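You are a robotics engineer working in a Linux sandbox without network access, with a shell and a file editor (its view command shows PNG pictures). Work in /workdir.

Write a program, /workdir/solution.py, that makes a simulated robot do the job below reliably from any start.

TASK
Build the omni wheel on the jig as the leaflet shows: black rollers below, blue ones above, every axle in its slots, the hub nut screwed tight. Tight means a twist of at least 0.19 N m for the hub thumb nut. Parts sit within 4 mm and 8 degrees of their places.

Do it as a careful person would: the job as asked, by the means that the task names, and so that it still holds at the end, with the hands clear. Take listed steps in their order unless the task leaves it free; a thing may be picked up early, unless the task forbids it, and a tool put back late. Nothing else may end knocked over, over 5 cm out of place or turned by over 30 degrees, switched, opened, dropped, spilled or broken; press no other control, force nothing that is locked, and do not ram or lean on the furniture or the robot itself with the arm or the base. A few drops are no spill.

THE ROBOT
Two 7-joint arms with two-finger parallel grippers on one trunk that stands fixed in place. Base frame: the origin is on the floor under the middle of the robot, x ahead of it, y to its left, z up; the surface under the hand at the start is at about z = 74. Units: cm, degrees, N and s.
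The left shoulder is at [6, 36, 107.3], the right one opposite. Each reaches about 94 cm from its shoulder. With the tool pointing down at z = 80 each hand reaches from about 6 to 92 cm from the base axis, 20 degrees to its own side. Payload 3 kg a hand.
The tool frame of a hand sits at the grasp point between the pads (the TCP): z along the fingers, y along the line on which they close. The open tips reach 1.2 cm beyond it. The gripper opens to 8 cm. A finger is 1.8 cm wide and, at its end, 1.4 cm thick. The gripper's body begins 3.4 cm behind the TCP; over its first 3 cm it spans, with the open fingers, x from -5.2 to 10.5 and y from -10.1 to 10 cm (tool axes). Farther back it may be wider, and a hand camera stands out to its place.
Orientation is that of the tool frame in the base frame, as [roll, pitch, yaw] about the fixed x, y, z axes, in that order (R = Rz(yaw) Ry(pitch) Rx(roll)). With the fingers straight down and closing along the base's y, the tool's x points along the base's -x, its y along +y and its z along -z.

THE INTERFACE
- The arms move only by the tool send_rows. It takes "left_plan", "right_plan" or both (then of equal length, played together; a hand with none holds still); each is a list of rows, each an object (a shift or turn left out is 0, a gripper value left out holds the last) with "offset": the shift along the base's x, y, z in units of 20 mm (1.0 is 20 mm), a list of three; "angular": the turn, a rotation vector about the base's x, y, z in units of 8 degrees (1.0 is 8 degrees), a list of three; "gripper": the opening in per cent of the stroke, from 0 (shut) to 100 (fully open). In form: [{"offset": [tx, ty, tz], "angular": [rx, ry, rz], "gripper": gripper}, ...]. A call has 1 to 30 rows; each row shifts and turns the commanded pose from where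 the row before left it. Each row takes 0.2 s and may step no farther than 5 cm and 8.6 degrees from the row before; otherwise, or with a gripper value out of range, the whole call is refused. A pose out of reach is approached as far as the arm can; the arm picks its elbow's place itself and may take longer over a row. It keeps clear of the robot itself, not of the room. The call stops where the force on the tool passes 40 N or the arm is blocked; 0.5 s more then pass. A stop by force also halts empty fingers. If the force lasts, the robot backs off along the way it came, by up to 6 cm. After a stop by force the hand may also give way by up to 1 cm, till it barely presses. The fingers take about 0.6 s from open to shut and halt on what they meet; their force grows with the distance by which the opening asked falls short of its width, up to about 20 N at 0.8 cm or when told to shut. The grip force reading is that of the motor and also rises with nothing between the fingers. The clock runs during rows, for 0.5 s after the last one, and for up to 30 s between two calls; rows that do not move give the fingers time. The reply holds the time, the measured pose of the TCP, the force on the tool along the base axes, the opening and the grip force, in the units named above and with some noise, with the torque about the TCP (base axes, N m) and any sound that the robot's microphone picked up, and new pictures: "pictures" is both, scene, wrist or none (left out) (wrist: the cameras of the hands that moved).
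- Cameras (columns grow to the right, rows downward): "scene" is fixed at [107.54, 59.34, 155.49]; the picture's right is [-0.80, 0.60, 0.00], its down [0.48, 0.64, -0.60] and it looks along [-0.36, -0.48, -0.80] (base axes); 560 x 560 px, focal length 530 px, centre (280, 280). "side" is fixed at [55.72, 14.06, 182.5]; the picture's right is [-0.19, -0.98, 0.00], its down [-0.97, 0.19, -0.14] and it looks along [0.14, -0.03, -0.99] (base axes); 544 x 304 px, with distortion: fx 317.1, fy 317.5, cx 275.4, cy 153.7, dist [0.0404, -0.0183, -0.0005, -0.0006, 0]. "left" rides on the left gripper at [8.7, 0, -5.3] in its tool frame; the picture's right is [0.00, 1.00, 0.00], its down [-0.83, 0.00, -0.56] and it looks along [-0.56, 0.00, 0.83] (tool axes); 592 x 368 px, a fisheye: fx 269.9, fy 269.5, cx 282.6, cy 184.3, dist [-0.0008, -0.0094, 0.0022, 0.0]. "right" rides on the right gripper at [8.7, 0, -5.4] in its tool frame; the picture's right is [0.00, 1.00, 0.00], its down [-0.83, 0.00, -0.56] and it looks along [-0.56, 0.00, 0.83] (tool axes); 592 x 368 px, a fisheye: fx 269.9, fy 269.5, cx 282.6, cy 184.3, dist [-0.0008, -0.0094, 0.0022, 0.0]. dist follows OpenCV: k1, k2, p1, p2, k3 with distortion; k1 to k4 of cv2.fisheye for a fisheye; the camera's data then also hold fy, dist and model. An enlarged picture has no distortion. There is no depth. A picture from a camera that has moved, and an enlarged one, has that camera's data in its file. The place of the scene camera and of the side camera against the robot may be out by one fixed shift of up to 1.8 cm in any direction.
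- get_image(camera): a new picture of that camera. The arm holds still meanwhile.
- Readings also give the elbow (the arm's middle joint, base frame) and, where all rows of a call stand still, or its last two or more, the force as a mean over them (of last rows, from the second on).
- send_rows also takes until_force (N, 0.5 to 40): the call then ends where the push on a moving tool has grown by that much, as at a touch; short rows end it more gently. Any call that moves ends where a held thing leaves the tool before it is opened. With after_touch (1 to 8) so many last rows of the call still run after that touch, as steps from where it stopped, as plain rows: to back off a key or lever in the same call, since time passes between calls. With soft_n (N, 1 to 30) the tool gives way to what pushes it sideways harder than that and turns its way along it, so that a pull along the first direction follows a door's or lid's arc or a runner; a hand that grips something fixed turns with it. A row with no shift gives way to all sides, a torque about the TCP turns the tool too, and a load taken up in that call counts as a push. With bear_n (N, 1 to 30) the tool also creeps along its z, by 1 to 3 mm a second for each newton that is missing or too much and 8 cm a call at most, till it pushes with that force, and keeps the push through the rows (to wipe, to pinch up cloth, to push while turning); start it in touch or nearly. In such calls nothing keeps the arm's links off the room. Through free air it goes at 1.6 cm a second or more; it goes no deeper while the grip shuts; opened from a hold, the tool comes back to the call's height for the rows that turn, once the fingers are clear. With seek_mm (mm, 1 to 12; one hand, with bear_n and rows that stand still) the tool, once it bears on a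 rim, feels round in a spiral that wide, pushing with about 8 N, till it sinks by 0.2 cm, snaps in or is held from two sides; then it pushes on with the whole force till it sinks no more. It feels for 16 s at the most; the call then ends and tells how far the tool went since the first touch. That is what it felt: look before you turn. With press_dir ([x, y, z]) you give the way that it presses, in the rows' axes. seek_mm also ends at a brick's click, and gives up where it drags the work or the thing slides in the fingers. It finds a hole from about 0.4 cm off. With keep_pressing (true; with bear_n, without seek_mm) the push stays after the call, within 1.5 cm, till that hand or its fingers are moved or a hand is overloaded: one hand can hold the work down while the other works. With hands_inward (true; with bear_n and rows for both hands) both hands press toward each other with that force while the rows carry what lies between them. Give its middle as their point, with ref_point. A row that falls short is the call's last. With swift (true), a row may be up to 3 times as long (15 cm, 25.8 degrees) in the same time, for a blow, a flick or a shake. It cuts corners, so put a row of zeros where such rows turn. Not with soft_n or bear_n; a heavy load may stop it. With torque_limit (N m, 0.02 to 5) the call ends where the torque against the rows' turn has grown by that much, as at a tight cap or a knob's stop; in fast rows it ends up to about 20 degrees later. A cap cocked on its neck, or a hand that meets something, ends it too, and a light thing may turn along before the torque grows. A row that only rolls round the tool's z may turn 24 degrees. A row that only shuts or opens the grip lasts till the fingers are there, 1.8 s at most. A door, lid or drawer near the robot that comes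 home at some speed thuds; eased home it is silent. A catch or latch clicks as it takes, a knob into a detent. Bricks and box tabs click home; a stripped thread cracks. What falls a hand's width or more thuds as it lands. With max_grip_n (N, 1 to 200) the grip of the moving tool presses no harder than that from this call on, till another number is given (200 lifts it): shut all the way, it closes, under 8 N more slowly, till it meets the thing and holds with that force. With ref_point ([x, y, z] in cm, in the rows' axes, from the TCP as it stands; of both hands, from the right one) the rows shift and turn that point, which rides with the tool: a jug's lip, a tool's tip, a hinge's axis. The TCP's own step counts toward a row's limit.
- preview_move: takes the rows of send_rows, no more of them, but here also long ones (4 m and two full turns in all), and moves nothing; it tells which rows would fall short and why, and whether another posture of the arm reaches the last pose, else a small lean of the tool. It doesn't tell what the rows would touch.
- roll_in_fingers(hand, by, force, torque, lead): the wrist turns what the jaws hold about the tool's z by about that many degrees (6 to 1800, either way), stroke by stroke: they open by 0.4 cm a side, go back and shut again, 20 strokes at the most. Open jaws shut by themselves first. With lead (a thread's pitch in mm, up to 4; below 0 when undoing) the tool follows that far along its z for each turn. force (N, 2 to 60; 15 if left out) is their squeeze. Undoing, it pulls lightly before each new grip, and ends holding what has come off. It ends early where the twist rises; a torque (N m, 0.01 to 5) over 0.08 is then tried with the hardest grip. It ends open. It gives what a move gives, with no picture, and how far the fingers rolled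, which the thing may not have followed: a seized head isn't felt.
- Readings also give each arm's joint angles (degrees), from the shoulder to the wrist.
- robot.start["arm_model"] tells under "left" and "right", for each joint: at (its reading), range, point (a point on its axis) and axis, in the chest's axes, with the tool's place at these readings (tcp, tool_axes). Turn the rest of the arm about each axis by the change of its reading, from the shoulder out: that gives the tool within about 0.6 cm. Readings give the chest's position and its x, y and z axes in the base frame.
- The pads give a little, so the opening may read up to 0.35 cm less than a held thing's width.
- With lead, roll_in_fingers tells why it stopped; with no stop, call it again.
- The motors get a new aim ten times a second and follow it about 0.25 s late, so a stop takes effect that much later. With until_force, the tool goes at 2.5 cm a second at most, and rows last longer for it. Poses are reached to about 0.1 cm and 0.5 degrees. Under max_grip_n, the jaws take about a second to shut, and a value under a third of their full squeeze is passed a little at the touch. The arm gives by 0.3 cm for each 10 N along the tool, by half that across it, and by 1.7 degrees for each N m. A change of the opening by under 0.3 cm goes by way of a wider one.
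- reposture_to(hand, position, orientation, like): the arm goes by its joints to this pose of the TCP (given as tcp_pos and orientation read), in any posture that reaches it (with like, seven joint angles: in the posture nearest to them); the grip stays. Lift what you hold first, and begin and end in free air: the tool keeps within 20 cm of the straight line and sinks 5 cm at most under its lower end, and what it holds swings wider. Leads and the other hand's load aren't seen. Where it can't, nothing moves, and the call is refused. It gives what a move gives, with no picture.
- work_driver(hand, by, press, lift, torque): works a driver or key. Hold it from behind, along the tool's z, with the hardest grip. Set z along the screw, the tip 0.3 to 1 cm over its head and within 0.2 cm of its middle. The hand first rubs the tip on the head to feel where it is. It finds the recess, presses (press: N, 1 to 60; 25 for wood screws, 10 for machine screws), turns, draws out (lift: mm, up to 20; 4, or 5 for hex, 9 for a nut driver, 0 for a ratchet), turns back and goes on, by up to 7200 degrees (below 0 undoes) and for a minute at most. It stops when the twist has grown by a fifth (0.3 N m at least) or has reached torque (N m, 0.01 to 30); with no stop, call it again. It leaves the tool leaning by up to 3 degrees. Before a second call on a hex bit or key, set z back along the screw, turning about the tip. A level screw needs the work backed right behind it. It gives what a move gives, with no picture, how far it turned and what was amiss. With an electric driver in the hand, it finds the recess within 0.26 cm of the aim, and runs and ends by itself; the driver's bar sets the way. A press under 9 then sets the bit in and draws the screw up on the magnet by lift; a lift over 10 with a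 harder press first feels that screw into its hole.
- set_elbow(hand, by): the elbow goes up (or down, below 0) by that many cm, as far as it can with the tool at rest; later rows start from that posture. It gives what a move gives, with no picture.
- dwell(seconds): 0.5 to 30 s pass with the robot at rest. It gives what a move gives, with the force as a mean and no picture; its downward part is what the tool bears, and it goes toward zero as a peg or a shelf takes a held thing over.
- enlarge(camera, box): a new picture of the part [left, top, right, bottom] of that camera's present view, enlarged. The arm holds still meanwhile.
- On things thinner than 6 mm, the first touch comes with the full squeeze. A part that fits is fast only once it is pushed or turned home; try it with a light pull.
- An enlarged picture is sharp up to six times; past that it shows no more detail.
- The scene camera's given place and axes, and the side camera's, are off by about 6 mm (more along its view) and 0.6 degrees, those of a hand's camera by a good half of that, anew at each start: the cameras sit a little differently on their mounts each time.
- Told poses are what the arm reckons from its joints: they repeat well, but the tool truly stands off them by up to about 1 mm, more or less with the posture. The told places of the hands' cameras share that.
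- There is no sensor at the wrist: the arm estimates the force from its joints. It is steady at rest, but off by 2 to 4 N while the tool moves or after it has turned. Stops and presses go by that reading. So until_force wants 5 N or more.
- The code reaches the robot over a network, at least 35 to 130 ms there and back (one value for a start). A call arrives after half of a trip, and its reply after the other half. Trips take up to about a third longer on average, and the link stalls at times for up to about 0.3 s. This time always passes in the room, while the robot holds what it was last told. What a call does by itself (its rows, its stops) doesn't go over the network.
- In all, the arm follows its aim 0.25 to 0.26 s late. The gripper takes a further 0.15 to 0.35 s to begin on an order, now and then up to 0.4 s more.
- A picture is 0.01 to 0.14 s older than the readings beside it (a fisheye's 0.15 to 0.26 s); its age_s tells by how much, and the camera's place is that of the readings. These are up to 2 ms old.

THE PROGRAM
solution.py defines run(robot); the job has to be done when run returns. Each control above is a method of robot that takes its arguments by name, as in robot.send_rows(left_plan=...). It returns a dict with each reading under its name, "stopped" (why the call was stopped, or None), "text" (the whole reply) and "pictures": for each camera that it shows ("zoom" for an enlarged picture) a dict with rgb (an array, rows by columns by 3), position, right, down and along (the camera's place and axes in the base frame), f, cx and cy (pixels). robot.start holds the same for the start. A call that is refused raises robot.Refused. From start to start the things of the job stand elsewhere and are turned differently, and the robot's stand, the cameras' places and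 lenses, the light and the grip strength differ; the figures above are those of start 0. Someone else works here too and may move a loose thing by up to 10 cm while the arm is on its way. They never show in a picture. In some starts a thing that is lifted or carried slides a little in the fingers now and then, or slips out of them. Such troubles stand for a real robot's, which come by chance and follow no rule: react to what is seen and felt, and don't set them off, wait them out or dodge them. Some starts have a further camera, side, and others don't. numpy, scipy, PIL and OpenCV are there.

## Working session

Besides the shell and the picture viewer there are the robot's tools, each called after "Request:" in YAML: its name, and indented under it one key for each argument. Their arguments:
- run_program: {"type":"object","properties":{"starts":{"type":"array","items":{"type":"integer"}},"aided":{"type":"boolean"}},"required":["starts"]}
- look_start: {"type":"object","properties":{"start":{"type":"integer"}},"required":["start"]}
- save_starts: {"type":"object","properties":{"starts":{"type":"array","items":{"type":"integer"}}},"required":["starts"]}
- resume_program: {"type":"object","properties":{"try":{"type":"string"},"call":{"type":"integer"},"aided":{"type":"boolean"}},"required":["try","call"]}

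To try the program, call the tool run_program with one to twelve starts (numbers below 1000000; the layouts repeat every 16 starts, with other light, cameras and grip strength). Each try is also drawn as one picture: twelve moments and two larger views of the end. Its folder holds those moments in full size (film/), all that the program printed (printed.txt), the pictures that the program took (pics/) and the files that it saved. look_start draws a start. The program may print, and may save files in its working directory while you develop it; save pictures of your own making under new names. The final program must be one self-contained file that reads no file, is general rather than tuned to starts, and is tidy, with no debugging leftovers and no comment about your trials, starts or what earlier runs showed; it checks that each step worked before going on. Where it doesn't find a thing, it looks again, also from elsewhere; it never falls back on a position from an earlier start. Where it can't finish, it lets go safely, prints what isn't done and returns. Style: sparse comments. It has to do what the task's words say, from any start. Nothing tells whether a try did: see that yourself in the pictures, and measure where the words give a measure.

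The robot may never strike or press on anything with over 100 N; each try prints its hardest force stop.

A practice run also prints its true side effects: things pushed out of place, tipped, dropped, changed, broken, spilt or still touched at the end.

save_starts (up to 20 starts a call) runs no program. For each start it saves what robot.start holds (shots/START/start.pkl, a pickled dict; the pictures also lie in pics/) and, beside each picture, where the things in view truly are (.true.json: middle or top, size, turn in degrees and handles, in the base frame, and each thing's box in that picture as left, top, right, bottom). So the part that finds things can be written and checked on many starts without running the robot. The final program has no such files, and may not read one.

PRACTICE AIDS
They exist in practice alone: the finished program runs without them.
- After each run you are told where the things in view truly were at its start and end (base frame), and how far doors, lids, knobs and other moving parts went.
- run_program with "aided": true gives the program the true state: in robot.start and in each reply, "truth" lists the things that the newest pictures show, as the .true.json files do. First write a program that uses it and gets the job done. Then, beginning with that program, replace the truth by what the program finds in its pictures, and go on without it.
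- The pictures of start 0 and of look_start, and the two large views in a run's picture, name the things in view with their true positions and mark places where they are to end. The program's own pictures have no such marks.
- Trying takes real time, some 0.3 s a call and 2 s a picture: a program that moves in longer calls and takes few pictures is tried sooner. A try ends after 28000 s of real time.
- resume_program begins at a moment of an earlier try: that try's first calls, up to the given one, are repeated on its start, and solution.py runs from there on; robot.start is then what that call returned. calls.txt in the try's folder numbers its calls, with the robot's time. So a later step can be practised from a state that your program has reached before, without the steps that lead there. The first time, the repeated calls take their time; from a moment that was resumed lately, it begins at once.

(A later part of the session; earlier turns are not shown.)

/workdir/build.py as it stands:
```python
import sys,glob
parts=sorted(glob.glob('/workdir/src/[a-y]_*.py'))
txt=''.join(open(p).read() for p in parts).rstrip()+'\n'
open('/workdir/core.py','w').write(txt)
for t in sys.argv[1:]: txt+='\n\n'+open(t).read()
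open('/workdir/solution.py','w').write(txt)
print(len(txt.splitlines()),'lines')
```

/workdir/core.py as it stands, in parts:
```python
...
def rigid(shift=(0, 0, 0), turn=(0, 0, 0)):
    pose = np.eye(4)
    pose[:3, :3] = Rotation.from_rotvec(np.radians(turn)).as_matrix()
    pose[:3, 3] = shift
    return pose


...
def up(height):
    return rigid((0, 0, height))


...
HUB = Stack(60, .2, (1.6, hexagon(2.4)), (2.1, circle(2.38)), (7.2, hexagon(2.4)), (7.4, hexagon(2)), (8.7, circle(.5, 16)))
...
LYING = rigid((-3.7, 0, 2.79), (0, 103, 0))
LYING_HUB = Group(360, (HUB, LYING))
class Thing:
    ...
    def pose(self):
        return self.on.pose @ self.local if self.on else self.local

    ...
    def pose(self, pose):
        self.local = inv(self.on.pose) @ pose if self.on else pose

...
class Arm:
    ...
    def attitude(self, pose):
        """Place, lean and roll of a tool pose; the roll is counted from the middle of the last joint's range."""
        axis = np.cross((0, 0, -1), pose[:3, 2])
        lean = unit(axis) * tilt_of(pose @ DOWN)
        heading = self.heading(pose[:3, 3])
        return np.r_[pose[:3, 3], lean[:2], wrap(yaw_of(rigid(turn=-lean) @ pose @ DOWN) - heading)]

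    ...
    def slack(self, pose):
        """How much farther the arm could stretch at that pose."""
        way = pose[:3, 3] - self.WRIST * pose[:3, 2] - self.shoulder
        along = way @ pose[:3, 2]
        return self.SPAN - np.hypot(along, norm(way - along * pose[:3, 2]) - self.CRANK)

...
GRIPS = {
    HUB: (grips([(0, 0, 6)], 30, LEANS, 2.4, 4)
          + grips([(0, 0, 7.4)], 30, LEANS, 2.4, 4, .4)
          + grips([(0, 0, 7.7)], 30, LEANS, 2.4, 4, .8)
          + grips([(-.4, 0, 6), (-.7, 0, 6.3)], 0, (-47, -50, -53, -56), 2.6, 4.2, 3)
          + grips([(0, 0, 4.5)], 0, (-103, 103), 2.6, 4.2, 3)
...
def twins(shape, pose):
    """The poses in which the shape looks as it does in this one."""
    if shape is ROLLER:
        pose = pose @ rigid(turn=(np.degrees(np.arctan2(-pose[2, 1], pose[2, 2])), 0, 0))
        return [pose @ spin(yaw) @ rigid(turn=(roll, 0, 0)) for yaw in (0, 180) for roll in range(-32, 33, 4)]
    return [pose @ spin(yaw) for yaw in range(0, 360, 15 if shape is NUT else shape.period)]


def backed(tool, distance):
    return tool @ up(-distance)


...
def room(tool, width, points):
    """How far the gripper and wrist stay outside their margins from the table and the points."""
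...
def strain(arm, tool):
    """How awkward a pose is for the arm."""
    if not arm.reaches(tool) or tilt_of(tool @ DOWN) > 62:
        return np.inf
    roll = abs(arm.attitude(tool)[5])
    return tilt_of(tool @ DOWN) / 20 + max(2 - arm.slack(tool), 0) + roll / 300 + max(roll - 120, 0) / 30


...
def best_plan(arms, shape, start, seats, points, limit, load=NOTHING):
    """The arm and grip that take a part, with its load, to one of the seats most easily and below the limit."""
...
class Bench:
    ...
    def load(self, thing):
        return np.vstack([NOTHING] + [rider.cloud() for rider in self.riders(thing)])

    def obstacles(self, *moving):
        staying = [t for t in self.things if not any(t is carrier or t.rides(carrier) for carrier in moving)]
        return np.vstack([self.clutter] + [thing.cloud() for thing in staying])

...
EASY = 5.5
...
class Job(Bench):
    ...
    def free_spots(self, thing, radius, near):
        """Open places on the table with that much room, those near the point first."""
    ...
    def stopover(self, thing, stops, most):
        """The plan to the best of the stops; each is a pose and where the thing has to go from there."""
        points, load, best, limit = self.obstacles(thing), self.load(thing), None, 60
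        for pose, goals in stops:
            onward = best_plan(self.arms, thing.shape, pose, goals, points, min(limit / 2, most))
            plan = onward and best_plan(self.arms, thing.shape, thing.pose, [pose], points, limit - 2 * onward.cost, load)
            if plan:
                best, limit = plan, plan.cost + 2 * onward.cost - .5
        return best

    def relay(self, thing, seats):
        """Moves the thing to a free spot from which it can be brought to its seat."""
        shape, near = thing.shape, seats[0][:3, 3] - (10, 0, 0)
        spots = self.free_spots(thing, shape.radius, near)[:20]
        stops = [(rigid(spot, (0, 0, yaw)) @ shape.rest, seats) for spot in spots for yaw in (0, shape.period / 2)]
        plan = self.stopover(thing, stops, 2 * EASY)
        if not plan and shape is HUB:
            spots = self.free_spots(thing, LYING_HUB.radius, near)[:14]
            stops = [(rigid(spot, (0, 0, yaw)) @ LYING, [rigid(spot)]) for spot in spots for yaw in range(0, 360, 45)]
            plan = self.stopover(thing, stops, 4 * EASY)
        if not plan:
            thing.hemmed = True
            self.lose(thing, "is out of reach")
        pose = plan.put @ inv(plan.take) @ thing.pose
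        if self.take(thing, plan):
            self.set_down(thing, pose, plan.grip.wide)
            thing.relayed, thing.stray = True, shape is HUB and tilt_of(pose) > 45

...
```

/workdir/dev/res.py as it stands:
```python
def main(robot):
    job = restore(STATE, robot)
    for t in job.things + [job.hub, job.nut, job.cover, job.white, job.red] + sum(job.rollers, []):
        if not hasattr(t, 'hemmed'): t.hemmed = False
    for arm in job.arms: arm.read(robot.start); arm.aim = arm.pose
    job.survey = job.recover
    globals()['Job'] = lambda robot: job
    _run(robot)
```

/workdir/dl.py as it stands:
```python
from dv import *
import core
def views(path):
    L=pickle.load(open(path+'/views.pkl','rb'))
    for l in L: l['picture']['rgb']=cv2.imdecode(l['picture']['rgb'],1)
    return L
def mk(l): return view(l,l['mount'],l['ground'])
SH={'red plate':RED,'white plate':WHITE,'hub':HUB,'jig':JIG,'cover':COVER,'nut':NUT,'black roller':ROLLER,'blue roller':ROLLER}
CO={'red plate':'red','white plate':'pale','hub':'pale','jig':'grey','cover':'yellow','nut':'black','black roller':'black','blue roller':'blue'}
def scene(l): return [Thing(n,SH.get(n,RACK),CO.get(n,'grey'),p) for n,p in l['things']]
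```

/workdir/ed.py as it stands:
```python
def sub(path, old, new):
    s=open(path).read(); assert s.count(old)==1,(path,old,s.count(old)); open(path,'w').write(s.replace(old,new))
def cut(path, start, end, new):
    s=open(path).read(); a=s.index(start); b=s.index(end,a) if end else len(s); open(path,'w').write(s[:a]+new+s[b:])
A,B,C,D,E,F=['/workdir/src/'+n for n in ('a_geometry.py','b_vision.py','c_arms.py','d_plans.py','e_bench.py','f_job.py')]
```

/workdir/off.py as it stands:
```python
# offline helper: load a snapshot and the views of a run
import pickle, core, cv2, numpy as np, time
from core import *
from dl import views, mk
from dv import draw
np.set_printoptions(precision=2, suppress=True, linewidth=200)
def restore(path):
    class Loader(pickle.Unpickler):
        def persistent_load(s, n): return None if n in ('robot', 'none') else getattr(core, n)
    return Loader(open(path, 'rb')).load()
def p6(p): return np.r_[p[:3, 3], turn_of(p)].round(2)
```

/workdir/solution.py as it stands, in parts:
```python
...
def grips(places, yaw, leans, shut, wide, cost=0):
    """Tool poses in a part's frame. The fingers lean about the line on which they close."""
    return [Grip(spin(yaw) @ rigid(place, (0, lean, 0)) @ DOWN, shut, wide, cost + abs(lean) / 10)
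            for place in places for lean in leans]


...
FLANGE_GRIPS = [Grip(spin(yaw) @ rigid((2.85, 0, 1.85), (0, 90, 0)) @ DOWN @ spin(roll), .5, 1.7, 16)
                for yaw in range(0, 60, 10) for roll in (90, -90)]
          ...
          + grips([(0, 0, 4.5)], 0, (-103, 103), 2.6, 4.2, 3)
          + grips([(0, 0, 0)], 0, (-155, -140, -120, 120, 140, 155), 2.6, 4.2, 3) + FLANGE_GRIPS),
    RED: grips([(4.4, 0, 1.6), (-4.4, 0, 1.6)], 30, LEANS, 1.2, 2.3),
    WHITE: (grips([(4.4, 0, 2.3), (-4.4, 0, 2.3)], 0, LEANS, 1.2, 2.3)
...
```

```bash
cd /workdir && export OMP_NUM_THREADS=1 && cat > t.py <<'E'
from off import *
import core
job=restore('runs/027_start520019/state_44.pkl'); hub=job.hub; job.things.append(hub)
pts=job.obstacles(hub); W=core.wrist_room; arm=job.arms[1]
for g in GRIPS[HUB]:
    for p in twins(HUB,hub.pose):
        t=p@g.pose
        if strain(arm,t)<99:
            core.wrist_room=lambda *a:np.inf
            r=[round(float(room(at,g.wide,pts)),2) for at in (t,backed(t,1.5),backed(t,4),up(2)@t)]
            print(g.cost,g.shut,arm.attitude(t).round(0),round(arm.slack(t),2),r,'wrist %.2f'%(4*W(t,pts)), 'clutter %.2f'%(4*W(t,job.clutter)))
core.wrist_room=W
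near=job.jig.pose[:3,3]-(10,0,0)
spots=job.free_spots(hub, LYING_HUB.radius, near); print(spots)
for spot in spots:
    print(spot,[(yaw,(lambda p:p and round(float(p.cost),1))(best_plan(job.arms,HUB,rigid(spot,(0,0,yaw))@LYING,[rigid(spot)],pts,22))) for yaw in range(0,360,45)])
E
python3 t.py
```

```text
16 0.5 [ 93. -49.  78. -22. -57. 138.] 1.27 [0.83, 1.57, 2.79, 2.83] wrist -1.40 clutter -0.72
16 0.5 [ 93. -49.  78. -22. -57. -42.] 1.27 [-3.66, -2.93, -1.71, -1.66] wrist -1.40 clutter -0.72
16 0.5 [ 93. -49.  78. -21. -47. 136.] 1.34 [2.14, 3.08, 4.65, 4.14] wrist 1.79 clutter 3.27
16 0.5 [ 93. -49.  78. -21. -47. -44.] 1.34 [-1.55, -0.61, 0.95, 0.45] wrist 1.79 clutter 3.27
[array([ 72., -37.,  74.]), array([ 79., -38.,  74.]), array([ 67., -42.,  74.]), array([ 62., -43.,  74.]), array([61., 31., 74.]), array([ 85., -40.,  74.])]
[ 72. -37.  74.] [(0, None), (45, None), (90, 19.6), (135, None), (180, 20.5), (225, None), (270, None), (315, None)]
[ 79. -38.  74.] [(0, None), (45, None), (90, None), (135, 19.9), (180, 20.6), (225, None), (270, 20.4), (315, None)]
[ 67. -42.  74.] [(0, None), (45, None), (90, None), (135, None), (180, None), (225, None), (270, None), (315, None)]
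[ 62. -43.  74.] [(0, None), (45, None), (90, None), (135, None), (180, None), (225, None), (270, None), (315, None)]
[61. 31. 74.] [(0, None), (45, None), (90, None), (135, None), (180, None), (225, None), (270, None), (315, None)]
[ 85. -40.  74.] [(0, None), (45, None), (90, None), (135, 19.8), (180, 20.6), (225, None), (270, None), (315, None)]
```

```bash
cd /workdir && python3 - <<'E'
from ed import *
sub(F,"self.load(thing), None, 60\n","self.load(thing), None, np.inf\n")
sub(F,"plan = self.stopover(thing, stops, 4 * EASY)","plan = self.stopover(thing, stops, 5 * EASY)")
sub(F,"self.free_spots(thing, LYING_HUB.radius, near)[:14]","self.free_spots(thing, LYING_HUB.radius, near)[:10]")
E
python3 build.py dev/log.py dev/res.py t2.py
```

```text
1742 lines
```

Request:
resume_program:
  try: "027_start520019"
  call: 34

```text
start 520019: the program ran to its end; ended at 386 s after 96 calls; force stops 0; side effects: none; picture: runs/033_start520019/film.png
truly, at the start (base frame, cm): wheel hub middle [94.0, -42.3, 78.3], turned 25.0 degrees; red spoke plate middle [78.8, 8.1, 74.7], turned -34.0 degrees; white spoke plate middle [80.1, -23.5, 75.2], turned 54.0 degrees; yellow cover plate middle [75.6, 27.4, 74.7], turned -90.0 degrees; black roller middle [62.0, 21.5, 75.6], turned -90.0 degrees; black roller middle [62.0, 16.9, 75.6], turned -90.0 degrees; black roller middle [62.0, 12.3, 75.6], turned -90.0 degrees; black roller middle [62.0, 7.7, 75.6], turned -90.0 degrees; black roller middle [62.0, 3.1, 75.6], turned -90.0 degrees; black roller middle [62.0, -1.5, 75.6], turned -90.0 degrees; blue roller middle [62.0, -10.5, 75.6], turned -90.0 degrees; blue roller middle [62.0, -15.1, 75.6], turned -90.0 degrees; blue roller middle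 [62.0, -19.7, 75.6], turned -90.0 degrees; blue roller middle [62.0, -24.3, 75.6], turned -90.0 degrees; blue roller middle [62.0, -28.9, 75.6], turned -90.0 degrees; blue roller middle [62.0, -33.5, 75.6], turned -90.0 degrees
truly, at the end (base frame, cm): wheel hub middle [78.0, -6.0, 79.7], turned 150.0 degrees; red spoke plate middle [78.8, 8.1, 74.7], turned -34.0 degrees; white spoke plate middle [80.1, -23.5, 75.2], turned 54.0 degrees; yellow cover plate middle [75.6, 27.4, 74.7], turned -90.0 degrees; black roller middle [62.0, 21.5, 75.6], turned -90.0 degrees; black roller middle [62.0, 16.9, 75.6], turned -90.0 degrees; black roller middle [62.0, 12.3, 75.6], turned -90.0 degrees; black roller middle [62.0, 7.7, 75.6], turned -90.0 degrees; black roller middle [62.0, 3.1, 75.6], turned -90.0 degrees; black roller middle [62.0, -1.5, 75.6], turned -90.0 degrees; blue roller middle [62.0, -10.5, 75.6], turned -90.0 degrees; blue roller middle [62.0, -15.1, 75.6], turned -90.0 degrees; blue roller middle [62.0, -19.7, 75.6], turned -90.0 degrees; blue roller middle [62.0, -24.3, 75.6], turned -90.0 degrees; blue roller middle [62.0, -28.9, 75.6], turned -90.0 degrees; blue roller middle [62.0, -33.5, 75.6], turned -90.0 degrees
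The wheel is built and its nut is tight.
```

```bash
cd /workdir && grep -n "LAY\|held\|locate.*hub\|TROUBLE\|STOP\|SHORT\|follow right 1 0\|TWIST\|SETTLE\|FIND" runs/033_start520019/log.txt | cut -c1-200
```

```text
8:  40  113.6 FIND [1, 2] hub  0.1 edge 0.22 col 0.6 [ 97.73 -48.58  72.74 -17.76 -26.13  48.03] cpu 9.89
9:  40  113.6 FIND [1, 2] hub lying 0.69 edge 0.69 col 0.92 [ 95.94 -47.79  73.99   0.3    0.92  76.9 ] cpu 2.71
14:  44  136.0 SETTLE [3, 4] hub  0.75 edge 0.75 col 0.79 [ 95.13 -51.4   76.83 -67.9   86.08  54.04] cpu 2.75
16:  44  136.0 RELAY
17:  44  136.0 STOPOVER hub None
18:  44  136.0 STOPOVER hub ('right', np.float64(22.03), 0.5, array([ 93.5, -48.7,  78.2, -20.9, -46.4, 136.5]), array([ 72.5, -38.3,  79.1, -12.9,  10.1, 135.8]))
21:  46  163.3    locate 5 hub match 0.87 moved [ 0.06 -0.01  0.06] [-0.4  -0.46  0.28] at [ 95.19 -51.41  76.9  -68.57  85.84  53.64]
24:  49  168.1      follow right 1 0 {} err [-0.02 -0.03  0.02] [-0.03 -0.03  0.31] w 0.55 F [-0.3  0.3 -1. ] T [-0.14 -0.05  0.04] j3 8.8
28:  52  174.6    held 6 hub match 0.93 moved [-0.05 -0.07 -0.05] [-1.64  0.36  0.4 ] at [ 71.94 -40.79  79.67 -33.7  125.35  97.23]
29:  53  177.7    STOP send_rows stopped in row 8 (right hand): the force on the tool changed by as much as was asked; the commanded pose now lies on the row's line, as far along as the tool got
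33:  55  181.6 LAY ('right', 2.6, 15.0, array([ 72., -41.,  77.,  17.,   0.,  49.]))
36:  57  187.5    locate 7 hub match 0.87 moved [ 0.06 -0.01  0.04] [-0.97  0.25 -0.43] at [ 72.06 -40.71  76.83 -32.71 124.75  97.35]
39:  60  192.8      follow right 1 0 {} err [-0.04 -0.01  0.02] [-0.13  0.14 -0.06] w 2.71 F [-1.   0.6  0.2] T [ 0.03 -0.01  0.07] j3 26.6
43:  63  199.4    held 8 hub match 0.75 moved [-0.06 -0.07 -0.01] [-0.12 -0.63  2.33] at [ 81.41 -41.32  79.72  34.97 103.85  57.34]
44:  64  202.2    STOP send_rows stopped in row 8 (right hand): the force on the tool changed by as much as was asked; the commanded pose now lies on the row's line, as far along as the tool got
48:  66  205.6 LAY ('right', 2.6, 15.0, array([ 82., -41.,  77.,   6., -16., -21.]))
51:  68  208.6    locate 9 hub match 0.88 moved [-0.06  0.16  0.02] [-0.19  1.01 -3.24] at [ 81.47 -41.11  76.81  40.66 102.29  53.48]
54:  71  213.8      follow right 1 0 {} err [ 0.03 -0.   -0.05] [ 0.02  0.09 -0.2 ] w 2.73 F [0.1 0.8 0.8] T [-0.11 -0.06  0.  ] j3 5.8
58:  74  219.1    held 10 hub match 0.7 moved [-0.01  0.04 -0.02] [ 0.26 -0.78  0.4 ] at [ 81.77 -41.75  79.7   28.1  106.8   63.04]
62:  77  225.5 LAY None
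63:  77  225.5 LAY None
64:  77  225.5 LAY ('right', 0.5, 16, array([ 83., -39.,  79., -40., -11.,  82.]))
67:  79  231.7    locate 11 hub match 0.88 moved [-0.03  0.01  0.04] [-0.37  0.55 -0.86] at [ 81.77 -41.84  76.83  29.72 107.84  61.67]
70:  82  236.5      follow right 1 0 {} err [-0.02  0.04  0.  ] [ 0.09  0.05 -0.25] w 0.55 F [ 2.2 -2.4  1.6] T [ 0.28  0.24 -0.18] j3 -4.3
74:  85  244.4    held 12 hub match 0.9 moved [-0.15  0.06 -0.  ] [0.78 0.2  0.08] at [ 82.92 -36.78  79.77 107.44   0.14  42.27]
80:  88  251.1 RELAY
81:  88  251.1 STOPOVER hub None
82:  88  251.1 STOPOVER hub ('right', np.float64(17.21), 2.6, array([  83.2,  -36.8,   76.8,  -14.7,   -8.5, -104.4]), array([ 72. , -40.7,  76.8,  17. ,  -0. ,  49.1]))
85:  90  284.6    locate 13 hub match 0.93 moved [-0.04 -0.03  0.05] [ 0.86  0.4  -0.2 ] at [ 83.11 -36.83  76.84 107.57  -0.25  42.  ]
88:  93  289.4      follow right 1 0 {} err [ 0.04 -0.01 -0.01] [ 0.19 -0.02 -0.04] w 2.71 F [-2.3 -1.  -0.5] T [ 0.26 -0.21 -0.04] j3 -17.5
92:  96  298.2    held 14 hub match 0.93 moved [-0.1   0.09 -0.07] [0.36 0.34 0.21] at [  71.81  -40.55   79.78  -33.06 -123.03  -98.48]
98:  99  304.4 RELAY
99:  99  304.4 STOPOVER hub ('right', np.float64(19.66), 2.6, array([ 72. , -34.4,  76.1, -50. ,   0. ,  43.6]), array([68. , -6.7, 80.3, 53. , -0. , 19.7]))
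102: 101  328.4    locate 15 hub match 0.79 moved [-0.02  0.    0.03] [ 0.26 -0.16  0.33] at [  71.98  -40.7    76.82  -32.56 -123.5   -98.56]
105: 104  333.2      follow right 1 0 {} err [ 0.04 -0.   -0.03] [-0.06  0.09  0.15] w 2.73 F [-2.4  0.4 -1.9] T [-0.24 -0.38  0.08] j3 3.9
109: 107  341.0    held 16 hub match 0.88 moved [-0.03  0.02 -0.11] [-1.   -0.55  0.1 ] at [  67.99   -5.99   76.96    0.5    -1.73 -149.85]
117: 112  352.1    locate 17 hub match 0.89 moved [ 0.01  0.09 -0.02] [ 0.18 -0.04 -0.6 ] at [  68.01   -5.91   74.      0.12    0.22 -150.6 ]
120: 115  356.9      follow right 1 0 {} err [0.05 0.03 0.03] [ 0.08 -0.11 -0.  ] w 2.39 F [ 1.  -0.1  1.6] T [-0.13  0.09  0.11] j3 19.1
125: 118  362.0    held 18 hub match 0.91 moved [-0.09  0.07 -0.02] [ 0.34  0.04 -0.63] at [  77.92   -5.89   79.3    -0.11    0.4  -151.23]
128: 120  364.1    held 19 hub match 0.9 moved [ 0.02 -0.02  0.02] [-0.1  -0.07  0.36] at [  77.95   -5.88   77.62    0.23   -0.23 -149.88]
132: 123  367.7    held 20 hub match 0.86 moved [-0.    0.02  0.02] [ 0.09 -0.08 -0.06] at [  77.9    -5.9    75.4     0.09    0.14 -150.34]
137: 126  371.4    locate 21 hub match 0.85 moved [-0.01  0.01  0.  ] [ 0.35 -0.14 -0.01] at [  77.89   -5.92   75.41    0.32    0.43 -150.35]
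```

```bash
cd /workdir && python3 - <<'E'
from ed import *
sub(D,'''          + grips([(0, 0, 0)], 0, (-155, -140, -120, 120, 140, 155), 2.6, 4.2, 3) + FLANGE_GRIPS),
''','''          + grips([(0, 0, 0)], 0, (-120, 120), 2.6, 4.2, 3)
          + FLANGE_GRIPS),
''')
E
python3 build.py; diff good_026.py solution.py; awk 'length>130' solution.py | wc -l; grep -n "open(\|pickle\|truth\|log(" solution.py; python3 -m pyflakes solution.py 2>&1 | head; md5sum solution.py; cp solution.py cand_034.py
```

```text
1599 lines
605c605,606
<     guesses = [spin(yaw) @ shape.rest for yaw in np.arange(0, shape.period, np.degrees(1.5 / shape.radius))]
---
>     yaws = np.arange(0, shape.period, np.degrees(1.5 / shape.radius))
>     guesses = [spin(yaw) @ shape.rest for yaw in yaws]
616c617,618
<         scores[:, norm(places - places[place], axis=1) < max(2.2, .55 * shape.radius)] = 0
---
>         close = norm(places - places[place], axis=1) < max(2.2, .55 * shape.radius)
>         scores[np.ix_(abs(wrap(yaws - yaws[guess], shape.period)) < 100, close)] = 0
799a802,803
> FLANGE_GRIPS = [Grip(spin(yaw) @ rigid((2.85, 0, 1.85), (0, 90, 0)) @ DOWN @ spin(roll), .5, 1.7, 16)
>                 for yaw in range(0, 60, 10) for roll in (90, -90)]
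805c809,811
<           + grips([(0, 0, 4.5)], 0, (-103, 103), 2.6, 4.2, 3)),
---
>           + grips([(0, 0, 4.5)], 0, (-103, 103), 2.6, 4.2, 3)
>           + grips([(0, 0, 0)], 0, (-120, 120), 2.6, 4.2, 3)
>           + FLANGE_GRIPS),
831a838,848
> def wrist_room(tool, points):
>     """Room for the wrist's housing, which hangs on the low side of a leaning hand; scaled to the fingers' margins."""
>     if tilt_of(tool @ DOWN) < 25:
>         return np.inf
>     across = unit(np.cross(tool[:3, 2], (0, 0, 1)))
>     middle = backed(tool, Arm.WRIST)[:3, 3] + Arm.CRANK * np.cross(tool[:3, 2], across)
>     ways = points[points[:, 2] > middle[2] - 9] - middle
>     ways -= np.clip(ways @ across, -8, 8)[:, None] * across
>     return (norm(ways, axis=1).min(initial=middle[2] - TABLE) - 6.3) / 4
> 
> 
833c850
<     """How far the gripper stays outside its margins from the table and the points."""
---
>     """How far the gripper and wrist stay outside their margins from the table and the points."""
837c854
<     least = (lowest - TABLE - MARGINS).min()
---
>     least = min((lowest - TABLE - MARGINS).min(), wrist_room(tool, points))
1133c1150
<         if abs(arm.width - grip.shut) > .5:
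---
>         if abs(arm.width - grip.shut) > min(.5, .8 * grip.shut):
1316c1333
<         points, load, best, limit = self.obstacles(thing), self.load(thing), None, 60
---
>         points, load, best, limit = self.obstacles(thing), self.load(thing), None, np.inf
1331c1348
<             spots = self.free_spots(thing, LYING_HUB.radius, near)[:8]
---
>             spots = self.free_spots(thing, LYING_HUB.radius, near)[:10]
1333c1350
<             plan = self.stopover(thing, stops, 4 * EASY)
---
>             plan = self.stopover(thing, stops, 5 * EASY)
0
306:# Bounds on log(red / green), log(blue / green) and log brightness, each less that of the table.
343:        light = np.log(cv2.GaussianBlur(self.rgb, (0, 0), 1.2) + 8)
python3.13: No module named pyflakes
f9bff380d8f1a38b1b5d2b918c0554cf  solution.py
```

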